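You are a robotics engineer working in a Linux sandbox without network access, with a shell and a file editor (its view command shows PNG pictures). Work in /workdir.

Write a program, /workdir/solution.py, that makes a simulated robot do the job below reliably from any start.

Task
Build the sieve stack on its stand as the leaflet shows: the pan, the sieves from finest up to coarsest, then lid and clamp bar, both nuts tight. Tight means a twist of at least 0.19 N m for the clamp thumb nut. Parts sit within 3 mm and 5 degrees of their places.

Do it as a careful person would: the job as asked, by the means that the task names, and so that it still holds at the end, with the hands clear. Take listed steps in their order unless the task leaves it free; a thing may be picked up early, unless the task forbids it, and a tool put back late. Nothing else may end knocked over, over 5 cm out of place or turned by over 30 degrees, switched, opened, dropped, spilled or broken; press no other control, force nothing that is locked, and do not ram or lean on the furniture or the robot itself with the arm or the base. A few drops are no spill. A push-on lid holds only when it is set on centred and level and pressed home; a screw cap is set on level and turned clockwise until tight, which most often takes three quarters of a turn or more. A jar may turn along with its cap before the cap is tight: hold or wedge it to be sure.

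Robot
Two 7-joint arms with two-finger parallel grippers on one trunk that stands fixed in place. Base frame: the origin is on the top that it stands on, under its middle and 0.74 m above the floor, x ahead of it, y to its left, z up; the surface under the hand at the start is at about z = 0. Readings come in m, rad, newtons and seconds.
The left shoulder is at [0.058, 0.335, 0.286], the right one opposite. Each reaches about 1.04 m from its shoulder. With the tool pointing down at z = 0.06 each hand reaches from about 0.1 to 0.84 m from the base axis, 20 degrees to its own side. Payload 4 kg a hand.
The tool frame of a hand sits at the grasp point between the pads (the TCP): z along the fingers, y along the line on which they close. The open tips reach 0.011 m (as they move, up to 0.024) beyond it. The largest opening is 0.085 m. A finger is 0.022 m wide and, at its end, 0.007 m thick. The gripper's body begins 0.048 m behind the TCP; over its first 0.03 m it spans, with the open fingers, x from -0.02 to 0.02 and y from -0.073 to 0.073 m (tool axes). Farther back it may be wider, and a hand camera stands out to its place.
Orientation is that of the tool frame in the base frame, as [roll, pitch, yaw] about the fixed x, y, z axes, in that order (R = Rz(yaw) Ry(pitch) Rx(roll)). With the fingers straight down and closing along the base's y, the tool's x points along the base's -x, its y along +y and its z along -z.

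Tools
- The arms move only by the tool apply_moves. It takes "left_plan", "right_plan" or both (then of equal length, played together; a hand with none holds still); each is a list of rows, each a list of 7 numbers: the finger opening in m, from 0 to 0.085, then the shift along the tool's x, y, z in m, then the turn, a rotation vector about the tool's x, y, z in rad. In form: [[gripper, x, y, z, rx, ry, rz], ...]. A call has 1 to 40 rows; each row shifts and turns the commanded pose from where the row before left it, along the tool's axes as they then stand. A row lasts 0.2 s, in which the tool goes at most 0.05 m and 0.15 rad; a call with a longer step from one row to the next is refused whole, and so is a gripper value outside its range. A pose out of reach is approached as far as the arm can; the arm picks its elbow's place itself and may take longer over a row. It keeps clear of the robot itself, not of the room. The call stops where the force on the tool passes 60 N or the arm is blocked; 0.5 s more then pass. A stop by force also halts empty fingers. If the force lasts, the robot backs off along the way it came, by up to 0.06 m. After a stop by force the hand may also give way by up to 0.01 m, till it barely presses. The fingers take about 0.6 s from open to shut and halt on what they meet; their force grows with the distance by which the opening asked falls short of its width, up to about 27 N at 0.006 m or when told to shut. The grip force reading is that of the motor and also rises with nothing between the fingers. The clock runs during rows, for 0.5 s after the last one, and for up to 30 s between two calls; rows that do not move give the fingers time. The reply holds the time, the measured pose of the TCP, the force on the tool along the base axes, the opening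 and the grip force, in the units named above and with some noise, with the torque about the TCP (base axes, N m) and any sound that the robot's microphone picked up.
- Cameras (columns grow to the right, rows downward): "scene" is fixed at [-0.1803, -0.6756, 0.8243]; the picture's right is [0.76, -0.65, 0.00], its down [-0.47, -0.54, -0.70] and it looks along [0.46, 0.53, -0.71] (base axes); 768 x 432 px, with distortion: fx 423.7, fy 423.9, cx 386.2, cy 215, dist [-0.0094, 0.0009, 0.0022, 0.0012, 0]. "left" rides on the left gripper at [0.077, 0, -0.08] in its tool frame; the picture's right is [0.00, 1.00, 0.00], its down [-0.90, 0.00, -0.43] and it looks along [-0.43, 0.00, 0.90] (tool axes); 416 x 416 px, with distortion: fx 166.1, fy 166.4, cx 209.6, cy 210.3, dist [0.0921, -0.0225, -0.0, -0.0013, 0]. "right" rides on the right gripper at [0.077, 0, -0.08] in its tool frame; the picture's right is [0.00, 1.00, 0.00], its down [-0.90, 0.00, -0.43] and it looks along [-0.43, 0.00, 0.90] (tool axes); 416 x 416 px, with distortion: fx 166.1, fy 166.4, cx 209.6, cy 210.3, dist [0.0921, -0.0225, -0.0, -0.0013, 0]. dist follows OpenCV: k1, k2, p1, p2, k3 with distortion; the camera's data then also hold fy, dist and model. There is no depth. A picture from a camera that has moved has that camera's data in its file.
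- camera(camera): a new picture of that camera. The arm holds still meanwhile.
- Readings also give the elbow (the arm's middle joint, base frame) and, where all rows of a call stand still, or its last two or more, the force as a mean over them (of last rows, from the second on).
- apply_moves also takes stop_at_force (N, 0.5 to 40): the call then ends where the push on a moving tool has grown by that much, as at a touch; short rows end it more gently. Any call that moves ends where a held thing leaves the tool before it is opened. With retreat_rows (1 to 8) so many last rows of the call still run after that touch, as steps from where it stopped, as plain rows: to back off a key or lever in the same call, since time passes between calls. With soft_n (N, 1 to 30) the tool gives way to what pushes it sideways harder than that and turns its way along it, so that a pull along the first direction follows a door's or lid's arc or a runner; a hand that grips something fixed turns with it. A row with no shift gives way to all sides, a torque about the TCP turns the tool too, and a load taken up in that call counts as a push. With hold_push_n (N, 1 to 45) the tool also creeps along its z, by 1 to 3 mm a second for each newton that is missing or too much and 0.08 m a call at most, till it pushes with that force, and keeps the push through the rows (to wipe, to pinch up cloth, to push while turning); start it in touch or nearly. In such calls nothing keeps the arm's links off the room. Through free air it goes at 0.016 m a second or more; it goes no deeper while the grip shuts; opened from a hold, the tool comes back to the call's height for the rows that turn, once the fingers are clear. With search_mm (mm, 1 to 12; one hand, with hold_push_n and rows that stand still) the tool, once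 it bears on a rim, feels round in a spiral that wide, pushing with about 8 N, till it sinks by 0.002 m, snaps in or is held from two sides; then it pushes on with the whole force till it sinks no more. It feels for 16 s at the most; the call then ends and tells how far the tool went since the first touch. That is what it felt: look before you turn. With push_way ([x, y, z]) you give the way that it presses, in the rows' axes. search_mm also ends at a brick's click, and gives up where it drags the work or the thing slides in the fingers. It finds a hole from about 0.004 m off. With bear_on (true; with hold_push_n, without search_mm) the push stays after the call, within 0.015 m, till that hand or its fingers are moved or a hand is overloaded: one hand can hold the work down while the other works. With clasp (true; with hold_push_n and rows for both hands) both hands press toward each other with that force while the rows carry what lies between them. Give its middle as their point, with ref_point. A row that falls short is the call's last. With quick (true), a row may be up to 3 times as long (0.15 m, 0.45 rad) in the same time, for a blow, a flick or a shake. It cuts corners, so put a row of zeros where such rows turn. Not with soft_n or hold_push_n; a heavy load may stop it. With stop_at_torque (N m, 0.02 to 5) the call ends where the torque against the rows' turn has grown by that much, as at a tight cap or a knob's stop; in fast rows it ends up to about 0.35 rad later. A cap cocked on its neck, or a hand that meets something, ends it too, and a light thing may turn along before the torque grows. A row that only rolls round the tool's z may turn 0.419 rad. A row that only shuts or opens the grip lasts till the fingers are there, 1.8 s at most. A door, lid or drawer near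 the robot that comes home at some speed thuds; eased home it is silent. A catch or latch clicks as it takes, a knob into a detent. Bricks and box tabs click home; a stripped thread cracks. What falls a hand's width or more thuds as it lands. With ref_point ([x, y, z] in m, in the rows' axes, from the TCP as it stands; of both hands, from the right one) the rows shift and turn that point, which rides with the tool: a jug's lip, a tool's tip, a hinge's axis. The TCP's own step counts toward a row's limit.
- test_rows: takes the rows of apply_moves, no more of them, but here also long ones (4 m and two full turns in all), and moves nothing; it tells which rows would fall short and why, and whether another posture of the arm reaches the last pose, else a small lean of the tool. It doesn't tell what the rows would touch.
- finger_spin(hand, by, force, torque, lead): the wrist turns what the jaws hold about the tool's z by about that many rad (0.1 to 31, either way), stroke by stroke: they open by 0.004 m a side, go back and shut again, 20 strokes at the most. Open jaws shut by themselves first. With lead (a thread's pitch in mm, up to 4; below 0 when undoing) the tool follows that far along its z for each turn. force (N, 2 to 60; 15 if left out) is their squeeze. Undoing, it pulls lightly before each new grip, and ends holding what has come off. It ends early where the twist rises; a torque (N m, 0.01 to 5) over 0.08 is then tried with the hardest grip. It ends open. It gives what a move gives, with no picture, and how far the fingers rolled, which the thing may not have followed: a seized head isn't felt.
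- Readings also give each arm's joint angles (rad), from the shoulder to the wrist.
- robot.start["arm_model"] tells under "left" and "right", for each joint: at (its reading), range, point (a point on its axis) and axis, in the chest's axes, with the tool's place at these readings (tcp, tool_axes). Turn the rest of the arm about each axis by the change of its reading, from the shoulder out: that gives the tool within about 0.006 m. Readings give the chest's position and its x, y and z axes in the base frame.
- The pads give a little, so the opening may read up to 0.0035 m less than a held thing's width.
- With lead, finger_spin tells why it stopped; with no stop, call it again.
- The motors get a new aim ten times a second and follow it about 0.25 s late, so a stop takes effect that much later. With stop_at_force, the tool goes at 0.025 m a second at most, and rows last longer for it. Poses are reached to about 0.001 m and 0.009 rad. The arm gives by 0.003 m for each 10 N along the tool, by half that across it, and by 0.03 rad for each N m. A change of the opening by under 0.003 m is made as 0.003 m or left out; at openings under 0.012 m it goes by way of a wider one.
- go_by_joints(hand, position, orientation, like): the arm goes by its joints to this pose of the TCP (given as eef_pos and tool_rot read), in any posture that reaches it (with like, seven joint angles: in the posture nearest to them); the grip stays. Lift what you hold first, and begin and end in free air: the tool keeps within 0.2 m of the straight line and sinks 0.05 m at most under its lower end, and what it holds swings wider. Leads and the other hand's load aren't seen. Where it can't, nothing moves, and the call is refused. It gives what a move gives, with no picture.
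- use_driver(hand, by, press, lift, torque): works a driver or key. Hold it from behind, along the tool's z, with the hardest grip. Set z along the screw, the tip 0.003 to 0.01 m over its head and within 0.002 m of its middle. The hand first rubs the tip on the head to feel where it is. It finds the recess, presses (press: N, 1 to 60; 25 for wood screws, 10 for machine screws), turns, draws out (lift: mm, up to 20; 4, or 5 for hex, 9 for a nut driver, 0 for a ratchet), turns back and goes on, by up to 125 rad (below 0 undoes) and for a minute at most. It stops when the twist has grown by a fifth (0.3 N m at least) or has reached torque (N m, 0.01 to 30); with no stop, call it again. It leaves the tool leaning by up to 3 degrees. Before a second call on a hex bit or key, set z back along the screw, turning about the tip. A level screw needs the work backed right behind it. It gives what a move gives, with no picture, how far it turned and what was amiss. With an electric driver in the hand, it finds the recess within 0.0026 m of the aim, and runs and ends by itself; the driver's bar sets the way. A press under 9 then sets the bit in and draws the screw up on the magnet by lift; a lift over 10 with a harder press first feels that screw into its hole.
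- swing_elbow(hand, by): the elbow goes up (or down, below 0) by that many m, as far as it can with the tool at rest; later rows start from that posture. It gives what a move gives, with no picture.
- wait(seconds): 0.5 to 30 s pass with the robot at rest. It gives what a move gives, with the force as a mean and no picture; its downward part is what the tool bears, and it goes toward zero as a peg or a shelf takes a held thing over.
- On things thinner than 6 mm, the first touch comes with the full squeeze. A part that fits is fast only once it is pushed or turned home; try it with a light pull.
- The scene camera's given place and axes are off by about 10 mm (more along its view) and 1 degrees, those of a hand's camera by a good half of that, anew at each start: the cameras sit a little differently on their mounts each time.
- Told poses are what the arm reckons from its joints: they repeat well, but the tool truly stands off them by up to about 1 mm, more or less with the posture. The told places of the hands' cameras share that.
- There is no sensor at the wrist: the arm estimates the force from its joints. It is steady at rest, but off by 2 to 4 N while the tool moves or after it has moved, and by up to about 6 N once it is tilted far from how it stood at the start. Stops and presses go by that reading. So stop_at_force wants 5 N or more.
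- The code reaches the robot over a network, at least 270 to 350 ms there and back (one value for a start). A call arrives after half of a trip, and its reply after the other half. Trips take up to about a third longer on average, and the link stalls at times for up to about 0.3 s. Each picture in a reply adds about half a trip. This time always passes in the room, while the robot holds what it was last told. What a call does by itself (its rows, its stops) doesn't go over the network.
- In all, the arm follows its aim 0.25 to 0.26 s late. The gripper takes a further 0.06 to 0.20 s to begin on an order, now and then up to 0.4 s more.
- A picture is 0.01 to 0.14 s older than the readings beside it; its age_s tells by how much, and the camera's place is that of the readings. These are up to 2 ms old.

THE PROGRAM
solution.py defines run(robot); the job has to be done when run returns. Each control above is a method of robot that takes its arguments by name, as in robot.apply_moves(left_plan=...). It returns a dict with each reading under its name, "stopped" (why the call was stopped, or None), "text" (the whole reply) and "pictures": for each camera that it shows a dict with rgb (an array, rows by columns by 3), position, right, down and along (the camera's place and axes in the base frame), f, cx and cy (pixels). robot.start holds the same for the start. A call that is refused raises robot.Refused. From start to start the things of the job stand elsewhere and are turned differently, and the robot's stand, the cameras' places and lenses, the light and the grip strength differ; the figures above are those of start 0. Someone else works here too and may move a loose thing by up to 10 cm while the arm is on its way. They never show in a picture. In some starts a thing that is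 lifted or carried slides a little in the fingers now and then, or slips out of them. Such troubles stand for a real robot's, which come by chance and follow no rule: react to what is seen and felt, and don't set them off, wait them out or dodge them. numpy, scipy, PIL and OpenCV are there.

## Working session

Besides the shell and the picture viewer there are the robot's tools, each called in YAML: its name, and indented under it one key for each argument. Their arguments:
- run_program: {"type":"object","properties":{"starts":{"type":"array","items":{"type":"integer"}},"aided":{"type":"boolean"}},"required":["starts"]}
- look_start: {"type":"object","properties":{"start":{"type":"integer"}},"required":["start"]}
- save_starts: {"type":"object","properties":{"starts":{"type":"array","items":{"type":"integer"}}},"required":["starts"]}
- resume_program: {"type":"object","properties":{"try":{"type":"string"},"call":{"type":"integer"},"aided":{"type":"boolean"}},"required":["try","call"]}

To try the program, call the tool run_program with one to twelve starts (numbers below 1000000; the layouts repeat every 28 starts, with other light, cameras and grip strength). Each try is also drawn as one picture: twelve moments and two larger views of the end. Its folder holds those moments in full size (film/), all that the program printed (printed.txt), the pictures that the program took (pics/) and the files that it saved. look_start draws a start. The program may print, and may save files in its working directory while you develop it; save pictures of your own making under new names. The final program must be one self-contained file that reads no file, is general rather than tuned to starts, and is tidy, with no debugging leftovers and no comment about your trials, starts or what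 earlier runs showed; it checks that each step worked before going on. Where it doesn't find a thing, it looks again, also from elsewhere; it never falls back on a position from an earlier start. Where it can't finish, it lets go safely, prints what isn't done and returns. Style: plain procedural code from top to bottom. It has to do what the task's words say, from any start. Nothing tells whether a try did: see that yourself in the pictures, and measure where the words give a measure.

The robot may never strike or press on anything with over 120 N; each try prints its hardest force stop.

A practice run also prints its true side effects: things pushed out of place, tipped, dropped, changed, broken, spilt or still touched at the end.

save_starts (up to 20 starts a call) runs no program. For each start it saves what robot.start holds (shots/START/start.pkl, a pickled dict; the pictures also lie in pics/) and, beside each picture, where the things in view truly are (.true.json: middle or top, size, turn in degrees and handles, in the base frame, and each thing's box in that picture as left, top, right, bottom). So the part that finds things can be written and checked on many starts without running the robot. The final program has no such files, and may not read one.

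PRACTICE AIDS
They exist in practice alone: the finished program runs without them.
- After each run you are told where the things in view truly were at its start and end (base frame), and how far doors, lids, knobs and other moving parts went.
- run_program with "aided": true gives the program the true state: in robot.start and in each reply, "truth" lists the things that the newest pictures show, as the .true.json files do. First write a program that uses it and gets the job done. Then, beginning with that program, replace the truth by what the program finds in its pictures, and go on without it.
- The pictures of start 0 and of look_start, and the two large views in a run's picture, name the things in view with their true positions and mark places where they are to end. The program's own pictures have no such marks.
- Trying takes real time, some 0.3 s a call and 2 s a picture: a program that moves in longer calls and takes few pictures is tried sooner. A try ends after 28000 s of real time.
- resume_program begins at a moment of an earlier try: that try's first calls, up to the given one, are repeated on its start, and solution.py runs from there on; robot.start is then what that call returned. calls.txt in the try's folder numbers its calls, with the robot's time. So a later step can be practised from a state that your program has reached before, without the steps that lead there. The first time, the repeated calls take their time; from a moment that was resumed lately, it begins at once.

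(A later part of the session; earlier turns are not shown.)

```bash
cd /workdir; cat dev/p2_see.py dev/p3_find.py
```

```text
# ------------------------------------------------------------------ pictures

def camera_pose(view, correction=None):
    """Place of the camera and its axes as rows, with the correction of its mount."""
    shift, spin = np.split(state["correction"][view["hand"]] if correction is None else correction, 2)
    return view["place"] + shift @ view["axes"], Rotation.from_rotvec(spin).as_matrix() @ view["axes"]


def project(view, points, pose=None):
    """Pixels of points. Those behind or far beside the camera come to lie outside the picture."""
    place, axes = camera_pose(view) if pose is None else pose
    local = (points - place.astype(points.dtype)) @ axes.T.astype(points.dtype)
    depth = np.maximum(local[..., 2], 1e-4)
    x, y = np.clip(local[..., 0] / depth, -9, 9), np.clip(local[..., 1] / depth, -9, 9)
    k1, k2, p1, p2, k3 = view["dist"]
    r2 = np.minimum(x * x + y * y, 3.6)
    gain = 1 + r2 * (k1 + r2 * (k2 + r2 * k3))
    (fx, _, cx), (_, fy, cy), _ = view["lens"].tolist()
    return np.stack([(x * gain + 2 * p1 * x * y + p2 * (r2 + 2 * x * x)) * fx + cx,
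                     (y * gain + 2 * p2 * x * y + p1 * (r2 + 2 * y * y)) * fy + cy], -1)


def sample(layer, pixels, method=cv2.INTER_LINEAR):
    flat = pixels.reshape(-1, pixels.shape[-2], 2).astype(np.float32)
    return cv2.remap(layer, flat, None, method).reshape(pixels.shape[:-1] + layer.shape[2:])


def sight_range(view):
    """How far each pixel sees before the robot itself is in the way, 9 m at the most."""
    hand, size = view["hand"], view["rgb"].shape[0]
    place, axes = camera_pose(view)
    pixels = np.stack(np.meshgrid(*[np.arange(2.0, size, 4)] * 2), -1).reshape(-1, 1, 2)
    rays = np.c_[cv2.undistortPoints(pixels, view["lens"], np.array(view["dist"]))[:, 0], np.ones(len(pixels))] @ axes
    rays /= norm(rays)[:, None]
    balls = [MAST, [[x, 0, 0.09, 0.042] for x in np.linspace(-0.09, 0.055, 5)] + [[0, 0, 0.03, 0.048]]]
    for arm in HANDS:
        spheres = np.c_[arm_spheres(arm, reading(arm, "joint angles"), hand_spheres(0.085))]
        column = [[*SHOULDER[arm][:2], z, 0.055] for z in np.arange(1, 8) * 0.04]
        balls += [spheres[:11] if arm == hand else spheres, column]
    balls = np.vstack(balls)
    ahead = rays @ (balls[:, :3] - place).T
    hit = (ahead > 0) & (norm(balls[:, :3] - place) ** 2 - ahead ** 2 < balls[:, 3] ** 2)
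    mask = np.where(hit, ahead, 9).min(1).astype(np.float32).reshape(size // 4, -1).repeat(4, 0).repeat(4, 1)
    half = float(reading(hand, "gripper_width")) / 2
    tip = FINGER_TIP - 0.013 * (half / 0.0425) ** 3
    finger = np.array([[0.012, 0, -0.044], [0.012, 0.6 * half, -0.044], [-0.011, half, tip],
                       [0.012, half, tip], [0.012, half + 0.009, tip], [0.012, half + 0.01, tip - 0.036],
                       [0.012, half + 0.022, tip - 0.036], [0.012, 0.055 + 0.55 * half, -0.06 + 0.3 * half],
                       [0.012, 0.06, -0.075], [0.012, 0, -0.075]])
    pos, rot = view["tool"]
    for side in (1, -1):
        outline = np.rint(project(view, pos + finger * [1, side, 1] @ rot.T)).astype(np.int32)
        cv2.fillPoly(mask, [outline], 0)
        cv2.polylines(mask, [outline], True, 0, 5 if state["correction"][hand].any() else 25)
    mask[:2] = mask[-2:] = mask[:, :2] = mask[:, -2:] = 0
    return mask


def make_view(hand, picture):
    """A picture with its camera's data, the tool's pose, and which pixels the robot leaves open."""
    axes = Rotation.from_matrix([picture["right"], picture["down"], picture["along"]]).as_matrix()
    place = np.array(picture["position"], float)
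    pos, rot = read_pose(hand)
    state["mounts"][hand].append(np.r_[axes @ (pos - place), Rotation.from_matrix(axes @ rot).as_rotvec()])
    mount = np.mean(state["mounts"][hand], 0)
    to_tool, tool_axes = state["mount"][hand] = mount[:3], Rotation.from_rotvec(mount[3:]).as_matrix()
    view = dict(hand=hand, rgb=picture["rgb"].astype(np.float32), place=place, axes=axes,
                tool=(place + to_tool @ axes, axes.T @ tool_axes), dist=[float(k) for k in picture["dist"]],
                lens=np.array([[picture["f"], 0, picture["cx"]], [0, picture["fy"], picture["cy"]], [0, 0, 1.0]]))
    view["range"] = sight_range(view)
    view["open"] = (view["range"] > 8).astype(np.float32)
    state["pictured"][hand] = view["tool"]
    return view


def take_picture(hand):
    return make_view(hand, state["robot"].camera(camera=hand)["pictures"][hand])


def tones(rgb):
    """Two colour ratios and the brightness, all as logarithms."""
    red, green, blue = np.moveaxis(np.log(rgb + 6), -1, 0)
    return np.stack([green - red, blue - green, green], -1)


def table_pixels(view):
    """1 where the picture shows bare table. Its tone is the commonest one that is clearly not grey."""
    tone = tones(cv2.GaussianBlur(view["rgb"], (0, 0), 0.8))
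    usual = state["table_tone"].get(view["hand"])
    if usual is None:
        alike = (view["open"] > 0) & (tone[..., 0] > 0.08) & (abs(tone[..., 1]) < 0.2) & (tone[..., 2] > 4)
    else:
        alike = (view["open"] > 0) & (abs(tone - usual) < [0.1, 0.05, 0.8]).all(-1)
    view["table_tone"] = np.median(tone[alike], 0) if usual is None or alike.sum() > 5000 else usual
    state["table_tone"].setdefault(view["hand"], view["table_tone"])
    off = tone - view["table_tone"]
    return ((abs(off[..., 0] - 0.06) < 0.17) & (abs(off[..., 1]) < 0.08) & (off[..., 2] > -1.2)) * view["open"]


def level_points(places, height):
    return np.concatenate([places, np.full_like(places[..., :1], height)], -1)


def add_to_map(view):
    """Notes where a picture shows bare table, and which places it has looked at."""
    pixels = project(view, level_points(GRID, 0))
    bare = (sample(table_pixels(view), pixels) > 0.7).astype(np.uint8)
    bare = cv2.morphologyEx(bare, cv2.MORPH_OPEN, np.ones((5, 5))) > 0
    distance = norm(level_points(GRID, 0) - view["place"].astype(np.float32))
    state["bare"] |= bare & (distance < 0.9)
    near = (sample(view["open"], pixels) > 0.5) & (distance < 0.66)
    state["looks"] += near * np.where(bare, 9, 1)


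def signed_distance(inside):
    """Distance to a region of the map, negative within it."""
    inside = inside.astype(np.uint8)
    return (cv2.distanceTransform(1 - inside, cv2.DIST_L2, 5) - cv2.distanceTransform(inside, cv2.DIST_L2, 5)) * CELL


def update_map():
    """Works out where the arms may go: over the table, and low only where no tall thing may stand."""
    _, labels, stats, _ = cv2.connectedComponentsWithStats(state["bare"].astype(np.uint8))
    bare = (stats[labels, cv2.CC_STAT_AREA] * CELL ** 2 > 0.02) & (labels > 0)
    table = np.zeros(bare.shape, np.uint8)
    cv2.fillConvexPoly(table, cv2.convexHull(cv2.findNonZero((bare | state["footprint"]).astype(np.uint8))), 1)
    state["to_table"] = signed_distance(table)
    state["to_bounds"] = -state["to_table"]
    for row in prisms():
        bare |= prism_distance(level_points(GRID, row[6]), row[None])[..., 0] < 0.015
    disc = cv2.getStructuringElement(cv2.MORPH_ELLIPSE, (29, 29))
    state["to_tall"] = signed_distance(cv2.morphologyEx((~bare & (table > 0)).astype(np.uint8), cv2.MORPH_OPEN, disc))


def best_outlook(wanted):
    """The hand and posture from which most of the wanted places on the table can be seen."""
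    best = []
    for hand in HANDS:
        joints = random_postures(hand, 700, (0.33, 0.48), (-0.1, 0.6))
        joints = joints[clearance(hand, joints, tool_shape(hand)) > 0.03]
        _, _, pos, rot = forward(hand, joints)
        to_tool, tool_axes = state["mount"][hand]
        local = (wanted - pos[:, None]) @ rot @ tool_axes.T + to_tool
        across, down = local[..., 0] / abs(local[..., 2]), local[..., 1] / abs(local[..., 2])
        count = ((local[..., 2] > 0) & (abs(across) < 1.05) & (abs(down + 0.5) < 0.58) & (norm(local) < 0.62)).sum(1)
        effort = norm((joints - reading(hand, "joint angles")) * JOINT_COST)
        best += [(count[i] / (3 + effort[i]), count[i], hand, joints[i]) for i in range(len(joints))]
    return max(best, key=lambda option: option[0])[1:]


# ------------------------------------------------------------------ fitting outlines to a picture

def circle(radius, height, count=48, at=0.0, faces=0):
    """Edge points as rows: place, direction, and the way that they must face the camera to be seen (or zeros)."""
    out = turn(2, np.arange(count) * 2 * np.pi / count)[..., 0]
    return np.hstack([radius * out + [at, 0, height], np.cross(UP, out), faces * out])


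def rectangle(half_x, half_y, height):
    corners = np.array([[1, 1, 1], [-1, 1, 1], [-1, -1, 1], [1, -1, 1]]) * [half_x, half_y, height]
    sides = [np.linspace(a, b, int(norm(b - a) / 0.006) + 2)[1:-1] for a, b in zip(corners, np.roll(corners, 1, 0))]
    return np.vstack([np.hstack([side, np.gradient(side, axis=0) / 0.006, 0 * side]) for side in sides])


def at_both_rods(radius, height, count):
    return np.vstack([circle(radius, height, count, at) for at in (ROD_SPAN, -ROD_SPAN)])


# Per kind: the edges that place it exactly, and further ones that only help to tell it from a near miss.
EDGES = {
    "ring": (np.vstack([circle(RING_OUT, RING_TOP, 72), circle(RING_IN, RING_TOP, 72)]),
             np.vstack([circle(RING_IN, 0.007, 72, faces=-1), circle(RING_OUT, 0.006, 72, faces=1)])),
    "lid": (circle(RING_OUT, LID_TOP, 96), circle(0.011, 0.032, 24)),
    "nut": (np.vstack([circle(NUT_OUT, 0.015, 36), circle(0.012, NUT_TOP, 24), circle(0.0047, NUT_TOP, 36)]),
            circle(NUT_OUT, 0.003, 24, faces=1)),
    "bar": (np.vstack([rectangle(0.104, 0.018, BAR_TOP), at_both_rods(0.0046, BAR_TOP, 16),
                       circle(0.012, BAR_TOP, 20)]), np.zeros((0, 9))),
    "stand": (np.vstack([circle(SEAT_OUT, SEAT_TOP, 60), circle(SEAT_IN, SEAT_TOP, 60),
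                         rectangle(0.105, 0.07, PLATE_TOP)]), at_both_rods(0.008, 0.02, 12)),
    "rod": (circle(0.0037, ROD_TOP, 32), np.zeros((0, 9)))}


def edge_field(rgb, blur=0.6):
    """The colour gradient as a vector at twice its angle, and its square."""
    smooth = cv2.GaussianBlur(rgb, (0, 0), blur)
    dx, dy = (cv2.Scharr(smooth, cv2.CV_32F, *order) / 32 for order in ((1, 0), (0, 1)))
    xx, xy, yy = (np.einsum("ijk,ijk->ij", a, b) for a, b in ((dx, dx), (dx, dy), (dy, dy)))
    return np.stack([xx - yy, 2 * xy], -1), (xx + yy)[..., None]


def edge_layer(view, blur):
    """Edges at double size to score a fit on: widened and alike in weight with a blur, sharp without."""
    if state["edges"].get("view") is not view:
        field, square = edge_field(cv2.resize(view["rgb"], None, fx=2, fy=2, interpolation=cv2.INTER_CUBIC), 1.0)
        field *= cv2.resize(np.sign(view["range"]), None, fx=2, fy=2)[..., None]
        state["edges"] = {"view": view, 0: 0.2 * field / (square + 4) ** 0.7, 1: field / (square + 12)}
    if blur not in state["edges"]:
        state["edges"][blur] = cv2.GaussianBlur(state["edges"][1], (0, 0), blur)
    return state["edges"][blur]


def edges_in_view(view, edges, pos, axes):
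    """For the edge points that face the camera: their arms from pos, pixels, normals' angles, and which show."""
    camera = camera_pose(view)
    arms, along, faces = (edges[:, k:k + 3] @ axes.T for k in (0, 3, 6))
    keep = np.einsum("ij,ij->i", faces, camera[0] - pos - arms) >= 0
    arms, along = arms[keep], along[keep]
    pixels = project(view, pos + arms, camera)
    tangent = project(view, pos + arms + 1e-4 * along, camera) - pixels
    seen = sample(view["range"], pixels, cv2.INTER_NEAREST) > norm(pos + arms - camera[0])
    return arms, pixels, np.arctan2(tangent[:, 0], -tangent[:, 1]), seen


def edge_score(view, blur, pixels, angle, seen):
    """Mean strength of the picture's edges along each set of pixels."""
    wanted = (np.c_[np.cos(2 * angle), np.sin(2 * angle)] * seen[:, None] / max(seen.sum(), 1)).astype(np.float32)
    return sample(edge_layer(view, blur), 2 * pixels + 0.5).reshape(-1, wanted.size) @ wanted.ravel()


def match_at(view, kind, pos, axes):
    """How well a kind's edges match the picture's (up to 1), and the share of them that is in view."""
    _, pixels, angle, seen = edges_in_view(view, EDGES[kind][0], pos, axes)
    return float(edge_score(view, 1, pixels, angle, seen)[0]) * (seen.mean() > 0.15), seen.mean()


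def fit(view, kind, pos, axes, play):
    """Shifts and turns a kind's edges onto the picture's. Each row of play is a likely shift and turn (base axes).

    Returns the place, the axes, how well the edges match and the share of them that is in view."""
    play = np.array(play, float)
    total = np.zeros(len(play))
    for scale, blur in ((16, 5), (8, 2.5), (4, 1.5), (2, 1), (1, 0), (0.5, 0), (0.25, 0), (0.1, 0)):
        arms, pixels, angle, seen = edges_in_view(view, np.vstack(EDGES[kind]) if blur else EDGES[kind][0], pos, axes)
        if seen.mean() < 0.15:
            break
        motions = play[:, None, :3] + np.cross(play[:, None, 3:], arms)
        shifts = 100 * (project(view, pos + arms + 0.01 * motions) - pixels)
        across = (shifts[..., 0] * np.cos(angle) + shifts[..., 1] * np.sin(angle))[:, seen] / (0.6 * scale)
        spread = np.linalg.cholesky(np.linalg.inv(across @ across.T / seen.sum() + np.eye(len(play))))
        trials = rng.normal(size=((400 if blur else 80) * len(play), len(play))) @ spread.T
        trials[0] = 0
        moved = pixels + (trials @ shifts.reshape(len(play), -1)).reshape(len(trials), -1, 2)
        step = trials[np.argmax(edge_score(view, blur, moved, angle, seen) - 0.003 * norm(total + trials) ** 2)]
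        total += step
        pos, axes = pos + step @ play[:, :3], Rotation.from_rotvec(step @ play[:, 3:]).as_matrix() @ axes
    return pos, axes, *match_at(view, kind, pos, axes)


def level_play(shift, yaw=0.0, height=0.0):
    """The play of a part that stays level."""
    rows = np.diag([shift, shift, height, 0, 0, yaw])
    return rows[rows.any(1)]


# ------------------------------------------------------------------ finding the parts

ROUND = RINGS + ["lid", "stand"]
# The colour ratios of each sieve's wall, from grey.
WALL_TONE = {"purple": (-0.19, 0.3), "yellow": (-0.09, -0.48), "blue": (0.24, 0.31), "orange": (-0.36, -0.35),
             "green": (0.37, -0.27), "red": (-0.55, -0.03)}
KERNEL_X, KERNEL_Y = np.meshgrid(*[np.arange(-48, 49) * CELL] * 2)


def kind_of(name):
    return "ring" if name in RINGS else "nut" if name in NUTS else name


def peaks(score, least, spacing):
    """The cells where score is above least and the highest around."""
    found = np.argwhere((score >= cv2.dilate(score, np.ones((spacing, spacing)))) & (score > least))
    return [tuple(cell) for i, cell in enumerate(found) if not (norm(found[:i] - cell) < spacing / 2).any()]


def mean_under(layer, shape, factor=1):
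    return cv2.filter2D(layer, -1, (factor * shape / shape.sum()).astype(np.float32), borderType=cv2.BORDER_CONSTANT)


def guesses(view, table):
    """Kind, rough place and yaw of whatever looks like a part in the picture."""
    near = abs(GRID - view["place"][:2]) < 0.6
    places = GRID[near[:, 0, 1]][:, near[0, :, 0]]
    pixels = project(view, level_points(places, 0.016))
    rgb, clear, bare = sample(view["rgb"], pixels), sample(view["open"], pixels), sample(table, pixels)
    radius, twice = np.hypot(KERNEL_X, KERNEL_Y), 2 * np.arctan2(KERNEL_Y, KERNEL_X)

    field, square = edge_field(np.log(rgb + 30))
    field *= cv2.erode(clear, np.ones((3, 3)))[..., None] / (square + 0.0006)
    band = np.exp(-0.5 * ((radius - RING_OUT) / 0.0022) ** 2)
    score = mean_under(field[..., 0], band, np.cos(twice)) + mean_under(field[..., 1], band, np.sin(twice))
    found = [("ring", places[cell], 0.0) for cell in peaks(score, 0.42, 48)]

    score = mean_under(clear - bare, radius < 0.012) + mean_under(bare, abs(radius - 0.027) < 0.004)
    found += [("nut", places[cell], 0.0) for cell in peaks(score, 1.5, 16)]

    light = ((clear - bare) * (tones(rgb)[..., 2] > view["table_tone"][2] - 0.2))[::2, ::2]
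    yaws, scores = np.arange(24) * np.pi / 24, []
    for yaw in yaws:
        along, across = (abs(KERNEL_X * np.cos(a) + KERNEL_Y * np.sin(a))[::2, ::2] for a in (yaw, yaw + np.pi / 2))
        outside = np.maximum(along - 0.104, across - 0.018)
        scores.append(mean_under(light, outside < -0.003) - mean_under(light, abs(outside - 0.011) < 0.005))
    best = np.argmax(scores, 0)
    return found + [("bar", places[::2, ::2][cell], yaws[best[cell]]) for cell in peaks(np.max(scores, 0), 0.62, 40)]


def share(view, layer, points):
    """Mean of a layer over those of the points that are in view."""
    pixels = project(view, points)
    clear = sample(view["open"], pixels)
    return float((sample(layer, pixels) * clear).sum() / max(clear.sum(), 1))


def round_misfits(view, table, pos):
    """How little the circle of a ring at pos looks like each of the round parts."""
    tone = tones(view["rgb"]) - view["table_tone"] + [0.17, 0, 0]
    wall = np.vstack([circle(0.0515, RING_TOP), circle(RING_IN, 0.021, faces=-1), circle(RING_OUT, 0.021, faces=1)])
    way = view["place"] - pos - wall[:, :3]
    facing = np.einsum("ij,ij->i", wall[:, 6:], way) >= 0.15 * norm(way) * norm(wall[:, 6:])
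    pixels = project(view, pos + wall[facing, :3])
    wall = sample(tone, pixels)[sample(view["open"], pixels) > 0.5]
    colour = np.median(wall[:, :2], 0)
    inside = np.stack(np.meshgrid(*[np.arange(-0.03, 0.0301, 0.0015)] * 2), -1)
    pixels = project(view, pos + level_points(inside, 0.012))
    light, clear = sample(tone, pixels)[..., 2], sample(view["open"], pixels) > 0.99
    if clear.mean() < 0.3:
        return np.ones(len(ROUND))
    floor = np.median(light[clear])
    light[~clear] = floor
    smooth, weight = (cv2.GaussianBlur(layer * clear, (0, 0), 2)[clear] for layer in (light, 1.0))
    grain = abs(light[clear] - smooth / weight)
    dark = np.clip((min(floor, 0) - np.percentile(wall[:, 2], 25) - 0.2) / 0.25, 0, 1)
    knob = np.clip((floor - np.percentile(light[norm(inside) < 0.016], 15) - 0.2) / 0.5, 0, 1)
    mesh = np.clip(np.log(np.median(grain) / 0.004 + 1e-6) / 1.3, 0, 1)
    plate = np.clip((0.6 - share(view, table, pos + circle(0.068, 0.012)[:, :3])) / 0.25, 0, 1)
    grey = norm(colour) / 0.2
    misfits = {"black": grey + 1 - dark + knob, "white": grey + dark + knob + 1 - mesh,
               "pan": grey + dark + knob + mesh, "lid": grey + 1 - knob, "stand": grey + knob + 2 - 3 * plate}
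    for name, usual in WALL_TONE.items():
        usual = np.array(usual)
        misfits[name] = norm(colour - usual * np.clip(colour @ usual / (usual @ usual), 0.6, 2)) / 0.2
    return np.minimum([misfits[name] + plate for name in ROUND], 2)


def sightings(view):
    """The parts that a picture shows on the table."""
    table, found = table_pixels(view), []
    for kind, place, yaw in guesses(view, table):
        play = level_play(0.012, 0.1 * (kind == "bar"))
        pos, axes, match, seen = fit(view, kind, np.r_[place, 0.0], turn(2, yaw), play)
        distance = norm(pos - view["place"])
        if match < 0.55 or seen < 0.6 or distance > 0.75:
            continue
        if kind == "nut":
            within, around = (share(view, table, pos + circle(radius, NUT_TOP)[:, :3]) for radius in (0.009, 0.02))
            if around - within < 0.5:
                continue
        misfits = np.zeros(1)
        if kind == "ring":
            misfits = round_misfits(view, table, pos)
            best = ROUND[np.argmin(misfits)]
            if best in ("lid", "stand"):
                height = LID_TOP if best == "lid" else SEAT_TOP
                pos = pos + (pos - view["place"]) * [1, 1, 0] * (RING_TOP - height) / (view["place"][2] - RING_TOP)
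                yaws = np.arange(12) * np.pi / 12 if best == "stand" else [0]
                play = level_play(0.004, 0.1 * (best == "stand"))
                pos, axes, match, _ = max((fit(view, best, pos, turn(2, yaw), play) for yaw in yaws),
                                          key=lambda result: result[2])
        found.append(dict(kind=kind, pos=pos, yaw=yaw_of(axes), misfits=misfits,
                          weight=(match * seen * view["place"][2] / distance) ** 2 / distance ** 2))
    return found


def identify(found):
    """Gives the parts that still lie about their places from sightings. Returns the names that were seen."""
    groups = []
    for sighting in sorted(found, key=lambda one: -one["weight"]):
        if state["placed"] and norm((sighting["pos"] - things["stand"]["pos"])[:2]) < 0.07:
            continue
        same = [group for group in groups if group[0]["kind"] == sighting["kind"]
                and norm(group[0]["pos"] - sighting["pos"]) < (0.025 if sighting["kind"] == "nut" else 0.06)]
        (same[0] if same else groups).append(sighting if same else [sighting])
    names = ORDER[len(state["placed"]):] + ["stand"] * (not state["placed"])
    cost = np.full((len(names), len(groups) + len(names)), 1.5)
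    for i, name in enumerate(names):
        for j, group in enumerate(groups):
            weights = np.array([one["weight"] for one in group])
            if group[0]["kind"] != ("ring" if name in ROUND else kind_of(name)):
                cost[i, j] = 9
                continue
            misfits = [one["misfits"][ROUND.index(name)] if name in ROUND else 0.5 for one in group]
            away = norm(things[name]["pos"] - group[0]["pos"]) if name in things else 0.05
            cost[i, j] = np.average(misfits, weights=weights ** 2) + 0.5 / (weights.sum() + 0.3) + 2 * min(away, 0.1)
            if name in NUTS and name in things and away > 0.03:
                cost[i, j] = 9
    seen = []
    for i, j in zip(*linear_sum_assignment(cost)):
        if j < len(groups):
            best = groups[j][0]
            close = [one for one in groups[j] if norm(one["pos"] - best["pos"]) < 0.012]
            pos = np.average([one["pos"] for one in close], 0, [one["weight"] ** 2 for one in close])
            things[names[i]] = dict(kind=kind_of(names[i]), pos=pos, yaw=best["yaw"])
            seen.append(names[i])
    return seen


def look_out(wanted, least=1):
    """Takes a picture from where most of the wanted places show; None if that is fewer than least."""
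    count, hand, joints = best_outlook(level_points(GRID[::12, ::12][wanted[::12, ::12]], 0))
    if count < least:
        return None
    travel(hand, joints)
    view = take_picture(hand)
    add_to_map(view)
    return view


def survey():
    """Looks over the whole table until it is mapped and every part is found. Returns the pictures."""
    views = [make_view(hand, state["robot"].start["pictures"][hand]) for hand in HANDS]
    for view in views:
        add_to_map(view)
    found = sightings(views[0]) + sightings(views[1])
    update_map()
    for hand in HANDS:
        rise(hand, max(0.01, 0.34 - tool_pose(hand)[0][2]))
    for count in range(30):
        things.clear()
        complete = len(identify(found)) == len(ORDER) + 1
        update_map()
        if complete and count > 11:
            break
        view = look_out((state["looks"] < 2 + count // 8) & (state["to_table"] < 0.08), 50 if complete else 1)
        if view:
            views.append(view)
            found += sightings(view)
        elif complete:
            break
    else:
        raise RuntimeError("couldn't find: " + ", ".join(name for name in ORDER + ["stand"] if name not in things))
    return views


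def postures_over(hand, point, height, yaws, lean=0.0, sight=(0.03, 0)):
    """Free postures with the TCP at height, in which the camera sees point in the direction sight (tool x, y)."""
    yaw, swivel = (choice.ravel() for choice in np.meshgrid(yaws, [0, 0.3, -0.3]))
    rot = pointing_down(yaw, lean)
    to_tool, tool_axes = state["mount"][hand]
    camera, way = rot @ (-to_tool @ tool_axes), rot @ [*sight, 1]
    pos = point - camera - way * (point[2] - height - camera[:, 2:]) / way[:, 2:]
    joints = inverse(hand, pos, rot, swivel)
    return joints[clearance(hand, joints, tool_shape(hand)) > 0.017]


def nearest(options, joints, weights=JOINT_COST):
    return options[np.argmin(norm((options - joints) * weights))]


def mount_from(views, middle):
    """The correction of a camera's mount that makes its pictures of one ring agree, and what is left over (px)."""
    hand = views[0]["hand"]
    for shift, height in ((0.012, 0.008), (0.003, 0.002)):
        marks = []
        for view in views:
            pos, _, match, _ = fit(view, "ring", middle, np.eye(3), level_play(shift, height=height))
            if match < 0.5:
                return np.inf
            top = pos[None] + RING_TOP * UP
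            marks.append(np.r_[project(view, top)[0], 50 * np.log(norm(top[0] - camera_pose(view)[0]))])

        def misses(unknown):
            top, rows = np.r_[unknown[6:], RING_TOP][None], []
            for view, mark in zip(views, marks):
                pose = camera_pose(view, unknown[:6])
                rows.append(np.r_[project(view, top, pose)[0], 50 * np.log(norm(top[0] - pose[0]))] - mark)
            return np.r_[np.ravel(rows * np.array([1, 1, 0.3])), 30 * unknown[:3], 12 * unknown[3:6]]

        result = least_squares(misses, np.r_[state["correction"][hand], middle[:2]], x_scale=0.01)
        state["correction"][hand], middle = result.x[:6], np.r_[result.x[6:], 0]
    return abs(result.fun[:-6]).max()


def calibrate(hand):
    """Measures how the hand's camera truly sits, from pictures of one ring with the wrist turned all round."""
    stations = [(0.3, (0, 0.6), -2.2), (0.1, (0, 0), -2.2), (0.1, (-0.35, 0.5), -1.1), (0.1, (0, 0), 0),
                (0.1, (-0.35, -0.5), 1.1), (0.1, (0, 0), 2.2), (0.3, (0, -0.6), 2.2)]
    park(HANDS[hand == "left"])
    set_fingers(hand, OPENING["ring"])
    if reading(hand, "joint angles")[6] > 0:
        stations.reverse()
    tried = []
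    for _ in range(4):
        plans = []
        for name in set(RINGS) - set(tried):
            middle = things[name]["pos"] + RING_TOP * UP
            options = [postures_over(hand, middle, height, ALL_ROUND, 0, sight) for height, sight, _ in stations]
            if all(len(choice) for choice in options):
                wanted = [[0, 0, 0, 0, 0, 0, wrist] for _, _, wrist in stations]
                route = np.array([nearest(*pair, [0, 0, 1, 0, 1, 0, 1]) for pair in zip(options, wanted)])
                plans.append((abs(route - wanted)[:, [2, 4, 6]].sum() + 3 * (name in ("pan", "green", "black"))
                              + 2 * norm(middle - things["stand"]["pos"]), name, route))
        if not plans:
            break
        _, name, route = min(plans, key=lambda plan: plan[0])
        tried.append(name)
        views = []
        for joints in route:
            travel(hand, joints)
            views.append(take_picture(hand))
        if mount_from(views, things[name]["pos"]) < 0.8:
            return
        state["correction"][hand] = np.zeros(6)
        identify(sightings(views[-1]))
        stations.reverse()
    raise RuntimeError(f"couldn't calibrate the {hand} camera")


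def find_again(name, around):
    """Looks for a part that isn't where it was: close by first, then ever farther off."""
    things.pop(name, None)
    for count, reach in enumerate([0.13, 0.2, 0.2, 0.3, 0.3, 0.45, 0.45] + [2] * 12):
        if count in (0, 7):
            state["looks"][:] = 0
        near = (norm(GRID - around[:2].astype(np.float32)) < reach) & (state["to_table"] < 0)
        view = look_out(near & (state["looks"] < 2)) or look_out(near)
        if view and name in identify(sightings(view)):
            return
    raise RuntimeError(f"couldn't find the {name} again")
```

```bash
cd /workdir; cat dev/p4_grasp.py; sed -n 1,300p dev/p5_task.py
```

```text
# ------------------------------------------------------------------ choosing a grasp

GRIP_HEIGHT = {"ring": 0.036, "lid": 0.0365, "bar": 0.025, "nut": 0.0275}  # of the TCP over the underside
OPENING = {"ring": 0.024, "lid": 0.044, "bar": 0.054, "nut": 0.044}
HELD_WIDTH = {"ring": 0.005, "lid": 0.022, "bar": 0.036, "nut": 0.026}
# Where a part's middle may lie from the fingers: toward the camera's side, and along the closing line.
HOLDS = {"ring": np.array([[0, 0.0515], [0, -0.0515]]), "bar": np.array([[0, 0], [0.045, 0], [-0.045, 0]]),
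         "lid": np.zeros((1, 2)), "nut": np.zeros((1, 2))}
HOVER = 0.07
SNUG = -0.002  # the least room for a way down; the spheres are larger than the hand
LEANS = np.array([0, 0.2, -0.2, 0.4, -0.4, 0.6, -0.6, 0.8, -0.8])
ALL_ROUND = np.arange(24) * np.pi / 12


def grip_pose(kind, pos, yaw, hold, lean):
    """Tool pose that holds a part at pos."""
    rot = pointing_down(yaw, lean)
    height = GRIP_HEIGHT[kind] + FINGER_TIP * (np.cos(lean) - 1) + 0.011 * abs(np.sin(lean))
    aside = np.einsum("...ij,...j->...i", pointing_down(yaw)[..., :2], HOLDS[kind][hold])
    return pos + np.multiply.outer(height, UP) - aside - 0.017 * rot[..., 2] * [1, 1, 0], rot


def approaches(hand, name, pos, yaws, top, leave_out):
    """Ways for one hand to come straight down from top above to the part at pos, the best first."""
    kind = kind_of(name)
    choices = np.meshgrid(yaws, range(len(HOLDS[kind])), LEANS, [0, 0.3, -0.3, 0.6, -0.6])
    yaw, hold, lean, swivel = (choice.ravel() for choice in choices)
    tcp, rot = grip_pose(kind, pos, yaw, hold, lean)
    shape = hand_spheres(OPENING[kind])
    room = np.full(len(yaw), 0.028)
    for height in np.linspace(0, top, int(top / 0.036) + 2):
        joints = inverse(hand, tcp + height * UP, rot, swivel)
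        joints[room < SNUG] = np.nan
        room = np.minimum(room, clearance(hand, joints, shape, leave_out, low=True))
    roomy = (room > 0.003) & (clearance(hand, joints, shape, [name]) > 0.017)
    reserve = np.minimum(joints - JOINT_LOW, JOINT_HIGH - joints).min(1).clip(0, 0.35)
    cost = (4 * abs(lean) + 1.5 * abs(swivel) - 60 * room - 600 * np.minimum(room - 0.003, 0) - 2 * reserve
            + 0.1 * abs(joints[:, 6]) + 0.3 * abs(joints[:, 0]))
    return [dict(hand=hand, yaw=yaw[i], hold=hold[i], lean=lean[i], swivel=swivel[i], joints=joints[i], cost=cost[i],
                 roomy=roomy[i], top=top) for i in np.argsort(cost) if room[i] > SNUG]


def best_ways(name, pos, yaws, top, leave_out):
    """The ways of both hands, the best first: those with room to spare if there are any."""
    ways = [way for hand in HANDS for way in approaches(hand, name, pos, yaws, top, leave_out)]
    return sorted([way for way in ways if way["roomy"]] or ways, key=lambda way: way["cost"])


def seat_of(name):
    """Where the middle of a part's underside comes to rest when it is set on."""
    if name in NUTS:
        return rod_places()[NUTS.index(name)] + THREAD_TOP * UP
    height = PLATE_TOP + min(ORDER.index(name), len(RINGS)) * RING_STEP + LID_TOP * (name == "bar")
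    return things["stand"]["pos"] + height * UP


def placings(name):
    """Ways to bring a part down to its seat. The bar is held in the middle, and so that the camera sees its top."""
    kind, seat = kind_of(name), seat_of(name)
    yaws = things["stand"]["yaw"] + {"ring": np.add.outer([0, np.pi], [0, 0.2, -0.2, 0.4, -0.4]).ravel(),
                                     "bar": np.array([0, np.pi])}.get(kind, ALL_ROUND)
    leave_out = state["placed"] + [name] + ["rods"] * (kind == "nut")
    ways = best_ways(name, seat, yaws, ROD_TOP + 0.03 - seat[2], leave_out)
    return [way for way in ways if kind != "bar" or (way["hold"] == 0 and way["lean"] > -0.5)]


def on_stand(pos):
    """Whether a point lies over the stand's plate."""
    return prism_distance(pos * [1, 1, 0], prisms(ORDER))[0] < 0.008


def pickings(name):
    """Ways to come down to a part where it lies."""
    thing = things[name]
    if on_stand(thing["pos"]):
        return placings(name)
    yaws = thing["yaw"] + np.array([0, np.pi]) if thing["kind"] == "bar" else ALL_ROUND
    return best_ways(name, thing["pos"], yaws, HOVER, [name])


def pair_up(picks, puts):
    """Picks and puts that go with the same grip, the best first."""
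    best = {}
    for put in reversed(puts):
        best[put["hand"], put["hold"], put["lean"]] = put
    pairs = [(pick, best[grip]) for pick in picks if (grip := (pick["hand"], pick["hold"], pick["lean"])) in best]
    return sorted(pairs, key=lambda pair: pair[0]["cost"] + pair[1]["cost"]
                  + 0.5 * norm((pair[0]["joints"] - pair[1]["joints"]) * JOINT_COST))


# ------------------------------------------------------------------ taking a part

ASKEW = np.diag([0.004, 0.004, 0.004, 0.06, 0.06, 0.02])  # the play of a part that may lie tilted
ON_ROD = level_play(0.0004, height=0.0005)  # and that of a nut on its rod


def track(view, name):
    """Corrects the place of a part from a close picture. Returns its tilt, and raises if it isn't there."""
    thing = things[name]
    guess = thing["kind"], thing["pos"], turn(2, thing["yaw"])
    pos, axes, match, _ = fit(view, *guess, level_play(0.005, 0.04 * (thing["kind"] == "bar")))
    if match < 0.7 and (tilted := fit(view, *guess, ASKEW))[2] > max(match + 0.15, 0.62):
        pos, axes, match, _ = tilted
    if match < 0.55 or norm(pos - thing["pos"]) > 0.015:
        raise RuntimeError(f"the {name} isn't where it was seen")
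    thing.update(pos=pos, yaw=yaw_of(axes))
    return axes @ turn(2, -thing["yaw"])


def check_identity(view, name):
    """Makes sure from close up that a ring is the right one, and sets the names right if it isn't."""
    misfits = dict(zip(ROUND, round_misfits(view, table_pixels(view), things[name]["pos"])))
    best = min((other for other in RINGS[len(state["placed"]):] if other in things), key=misfits.get)
    if misfits[name] > misfits[best] + 0.3:
        things[name], things[best] = things[best], things[name]
        raise RuntimeError(f"what was taken for the {name} is the {best}")


def follow_grip(view):
    """Follows the held part if it has slid in the fingers. Returns whether it shows there."""
    held, (pos, rot) = state["held"], view["tool"]
    kind, across = held["kind"], np.cross(rot[:, 1], UP)
    part, axes = pos + rot @ held["offset"], rot @ held["axes"]
    arm = part - pos - 0.017 * rot[:, 2]
    loose, gain = (0.3, 0.2) if kind == "nut" else (1, 0.08)
    play = np.array([[0, 0, 0.003, 0, 0, 0], [*(0.001 * loose * across), 0, 0, 0]]
                    + [[*np.cross(spin, arm), *spin] for spin in (0.04 * loose * rot[:, 1], 0.01 * across)])
    best = match_at(view, kind, part, axes)[0]
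    for width in (1, 3):
        new_part, new_axes, match, _ = fit(view, kind, part, axes, width * play)
        if match > max(best + gain, 0.5):
            held.update(offset=(new_part - pos) @ rot, axes=rot.T @ new_axes)
            best = match
        if best > 0.65:
            break
    return best > 0.45


def check_grip(view):
    if not follow_grip(view):
        raise RuntimeError(f"the {state['held']['name']} doesn't show where it should in the fingers")


def come_over(way, kind):
    """Brings an empty hand to the top of its way down, open for a kind of part."""
    hand = way["hand"]
    park(HANDS[hand == "left"])
    set_fingers(hand, OPENING[kind])
    travel(hand, way["joints"])
    state["low"] = hand


def take_hold(name, way):
    """Grips a part where it lies."""
    hand, thing = way["hand"], things[name]
    kind, yaw = thing["kind"], way["yaw"] - thing["yaw"]
    come_over(way, kind)
    for height in (0.028, 0):
        view = take_picture(hand)
        tilt = track(view, name)
        if kind == "ring" and height and not on_stand(thing["pos"]):
            check_identity(view, name)
        pos, rot = grip_pose(kind, np.zeros(3), thing["yaw"] + yaw, way["hold"], way["lean"])
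        pos, rot = thing["pos"] + tilt @ pos, tilt @ rot
        if not height:
            move(hand, pos + 0.026 * tilt[:, 2], rot)
        if move(hand, pos + height * tilt[:, 2], rot, step=0.005, stop_at_force=8):
            raise RuntimeError(f"the fingers met something over the {name}")
    width = set_fingers(hand, 0.0)
    if abs(width - HELD_WIDTH[kind]) > 0.003:
        raise RuntimeError(f"the fingers shut to {width:.4f} m on the {name}")
    view = take_picture(hand)
    pos, rot = view["tool"]
    centred = thing["pos"] + rot[:, 1] * (HOLDS[kind][way["hold"]][1] - (thing["pos"] - pos) @ rot[:, 1])
    along_pads = np.cross(rot[:, 1], tilt[:, 2])
    axes = tilt @ turn(2, yaw_of(tilt.T @ rot))
    part, axes, _, _ = fit(view, kind, centred, axes, [[*(0.001 * along_pads), 0, 0, 0]])
    state["held"] = dict(way, name=name, kind=kind, width=width, offset=(part - pos) @ rot, axes=rot.T @ axes)
    del things[name]
    check_grip(view)


def pick_up(name, way):
    """Grips a part and lifts it to the top of its way, or less where the trunk is close."""
    take_hold(name, way)
    hand = way["hand"]
    pos, rot = tool_pose(hand)
    heights = np.linspace(0.03, way["top"], 9)
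    joints = inverse(hand, pos + heights[:, None] * UP, rot, way["swivel"])
    room = clearance(hand, joints, tool_shape(hand), ORDER + ["rods", "stand"], low=True)
    free = np.logical_and.accumulate(room >= min(room[0], 0.015) - 0.002)
    rise(hand, way["top"] if on_stand(pos) else heights[free][-1])
    state["low"] = None


# ------------------------------------------------------------------ putting it down

def level_pose(way, pos):
    """Tool pose that has the held part level at pos."""
    held = state["held"]
    rot = pointing_down(way["yaw"], way["lean"])
    rot = Rotation.align_vectors([UP], [rot @ held["axes"][:, 2]])[0].as_matrix() @ rot
    if held["kind"] == "bar":
        rot = turn(2, wrap(way["yaw"] - yaw_of(rot @ held["axes"]), np.pi)) @ rot
    return pos - rot @ held["offset"], rot


def held_place():
    """Where the middle of the held part's underside is."""
    pos, rot = tool_pose(state["held"]["hand"])
    return pos + rot @ state["held"]["offset"]


def carry(way):
    """Brings the held part to the top of its way down."""
    travel(way["hand"], way["joints"])
    state["low"] = way["hand"]


def line_up(way, pos):
    """Brings the held part exactly to pos close by, correcting by pictures."""
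    hand = way["hand"]
    for last in (False, False, False, True):
        check_grip(take_picture(hand))
        tcp, rot = level_pose(way, pos)
        askew = Rotation.from_matrix(tool_pose(hand)[1] @ rot.T).magnitude()
        if last or (norm((held_place() - pos) * [1, 1, 0.3]) < 0.0005 and askew < 0.007):
            return
        move(hand, tcp, rot, step=0.01)


def lower(way, pos, step=0.002, force=6):
    """Lowers the held part toward pos till it touches. Returns whether it did."""
    return bool(move(way["hand"], *level_pose(way, pos), step=step, stop_at_force=force))


def touch_down(way, pos, force=6):
    """Lowers the held part till it bears on something above pos. Returns the height at which it does."""
    if not lower(way, pos, force=force):
        raise RuntimeError(f"the {state['held']['name']} found nothing to rest on")
    follow_grip(take_picture(way["hand"]))
    return held_place()[2]


def let_go():
    """Opens the fingers and notes where the part was left."""
    held, pos = state["held"], held_place()
    things[held["name"]] = dict(kind=held["kind"], pos=pos, yaw=yaw_of(tool_pose(held["hand"])[1] @ held["axes"]))
    state["held"] = None
    set_fingers(held["hand"], OPENING[held["kind"]])


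def withdraw():
    """Lifts a hand that is down among the parts straight up into the open."""
    hand = state["low"]
    if hand:
        pos = tool_pose(hand)[0]
        rise(hand, max((0.3 if on_stand(pos) else 0.11) - pos[2], 0.01))
        state["low"] = None


def free_spots(kind):
    """Bare places on the table with room for a part, those near the stand first."""
    places = level_points(GRID[::16, ::16].reshape(-1, 2), 0.01).astype(float)
    room = np.minimum(prism_distance(places, prisms()).min(1),
                      np.minimum(map_value(state["to_tall"], places), -map_value(state["to_table"], places) - 0.03))
    places = places[room > sum(OUTLINE[kind][:3:2]) + 0.025] * [1, 1, 0]
    return places[np.argsort(norm(places - things["stand"]["pos"]))]


def resting_ways(hand, name, spot):
    """Roomy ways to set a part down at a spot on the table."""
    return [dict(way, spot=spot) for way in approaches(hand, name, spot, ALL_ROUND, HOVER, [name]) if way["roomy"]]


def set_down(way):
    """Sets the held part on the free spot of way."""
    name = state["held"]["name"]
    carry(way)
    follow_grip(take_picture(way["hand"]))
    if not lower(way, way["spot"] + 0.03 * UP, 0.005, 10):
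        lower(way, way["spot"] - 0.008 * UP, 0.003)
    let_go()
    things[name]["pos"][2] = 0
    withdraw()


def put_back():
    """Sets the held part down on the nearest free spot."""
    held = state["held"]
    spots = free_spots(held["kind"])
    for spot in spots[np.argsort(norm(spots - held_place()))][:60]:
        pairs = pair_up([held], resting_ways(held["hand"], held["name"], spot))
        if pairs:
            return set_down(pairs[0][1])
    raise RuntimeError(f"no place to set the {held['name']} down")


def hand_over(name, picks, puts):
    """Moves a part to a spot on the table from which one hand can both take it and seat it."""
    thing, hands = things[name], sorted({pick["hand"] for pick in picks})
    for spot in free_spots(thing["kind"])[:60]:
        pairs = pair_up(picks, [way for hand in hands for way in resting_ways(hand, name, spot)])
        if pairs:
            things[name] = dict(thing, pos=spot, yaw=pairs[0][1]["yaw"])
            onward = pair_up(pickings(name), puts)
            things[name] = thing
            if onward:
                pick_up(name, pairs[0][0])
                return set_down(pairs[0][1])
    raise RuntimeError(f"no way to bring the {name} to the stand")


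# ------------------------------------------------------------------ measuring the stand

def look_down_on(way, point, height):
    """A picture of point from straight above, with the arm standing much as it does in way."""
    hand = way["hand"]
    park(HANDS[hand == "left"])
    for yaws, lean in (([way["yaw"]], 0), (ALL_ROUND, 0), (ALL_ROUND, way["lean"])):
        for sight, higher in ((0.03, 0), (0.03, 0.03), (-0.12, 0)):
            options = postures_over(hand, point, height + higher, yaws, lean, (sight, 0))
            if len(options):
                travel(hand, nearest(options, way["joints"]))
                return take_picture(hand)
    raise RuntimeError("no free view of the stand")


def move_stand(pos, yaw):
    """Notes that the stand has come to stand elsewhere, with all that is on it."""
    yaw = things["stand"]["yaw"] + wrap(yaw - things["stand"]["yaw"], np.pi)
    things["stand"].update(pos=pos * [1, 1, 0], yaw=yaw)
    for name in state["placed"]:
        things[name].update(pos=np.r_[seat_of(name)[:2], things[name]["pos"][2]], yaw=yaw)


def search_stand(view):
    """Looks all over a picture for the stand, which isn't where it was; raises to have the step begun anew."""
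    name = (["stand"] + [name for name in state["placed"] if name in ROUND])[-1]
    kind, yaws = "lid" if name == "lid" else "ring", things["stand"]["yaw"] + np.arange(-3, 4) * 0.25
    steps = level_points(np.stack(np.meshgrid(*[np.arange(-4, 5) * 0.03] * 2), -1).reshape(-1, 2), 0)
    rims = sorted((fit(view, kind, things[name]["pos"] + step, np.eye(3), level_play(0.012)) for step in steps),
                  key=lambda result: -result[2])
    pos, axes, match, _ = max((fit(view, "stand", rim[0] * [1, 1, 0], turn(2, yaw), level_play(0.003, 0.1))
                               for rim in rims[:8] for yaw in yaws), key=lambda result: result[2])
    if match > 0.3:
        move_stand(pos, yaw_of(axes))
    raise RuntimeError("the stand isn't where it was seen")


def find_top(way):
    """Measures the uppermost part on the stand, nuts aside. Returns it, and how far off its noted place was."""
    top = things[(["stand"] + [name for name in state["placed"] if name not in NUTS])[-1]]
    view = look_down_on(way, top["pos"], 0.295)
    play = level_play(0.003, 0.03) if top["kind"] in ("stand", "bar") else level_play(0.002)
    pos, axes, match, _ = fit(view, top["kind"], top["pos"], turn(2, top["yaw"]), play)
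    shift = norm(pos - top["pos"])
    if match < 0.42 or shift > 0.012:
        search_stand(view)
    if shift > 0.003:
        move_stand(pos, yaw_of(axes) if top["kind"] == "bar" else things["stand"]["yaw"])
    top.update(pos=pos, yaw=yaw_of(axes))
    return top, shift


def find_rod(way, rod, play):
    """The place of a rod near rod, measured on its tip; None if that doesn't show."""
    pos, _, match, _ = fit(look_down_on(way, rod + ROD_TOP * UP, 0.285), "rod", rod, np.eye(3), level_play(play))
    return pos if match > 0.5 and norm(pos - rod) < 3 * play else None


def measure_stand(way):
    """Measures the top of the stack and both rods with the hand that is to work there."""
    find_top(way)
    for _ in range(2):
        first, second = (find_rod(way, rod, 0.002) for rod in rod_places())
        if first is not None and second is not None and abs(norm(first - second) - 2 * ROD_SPAN) < 0.002:
            return things["stand"].update(pos=(first + second) / 2, yaw=np.arctan2(*(first - second)[1::-1]))
    search_stand(look_down_on(way, things["stand"]["pos"], 0.33))


def check_seat(hand, name, seat):
    """Makes sure by a picture that a part which has been let go lies level and at its seat."""
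    thing = things[name]
    play = ON_ROD if name in NUTS else ASKEW / 2
    pos, axes, match, _ = fit(take_picture(hand), thing["kind"], seat, turn(2, thing["yaw"]), play)
    if match < 0.5 or norm((pos - seat) * [1, 1, 0.7]) > 0.003 or axes[2, 2] < np.cos(0.04):
        raise RuntimeError(f"the {name} doesn't sit right")
```

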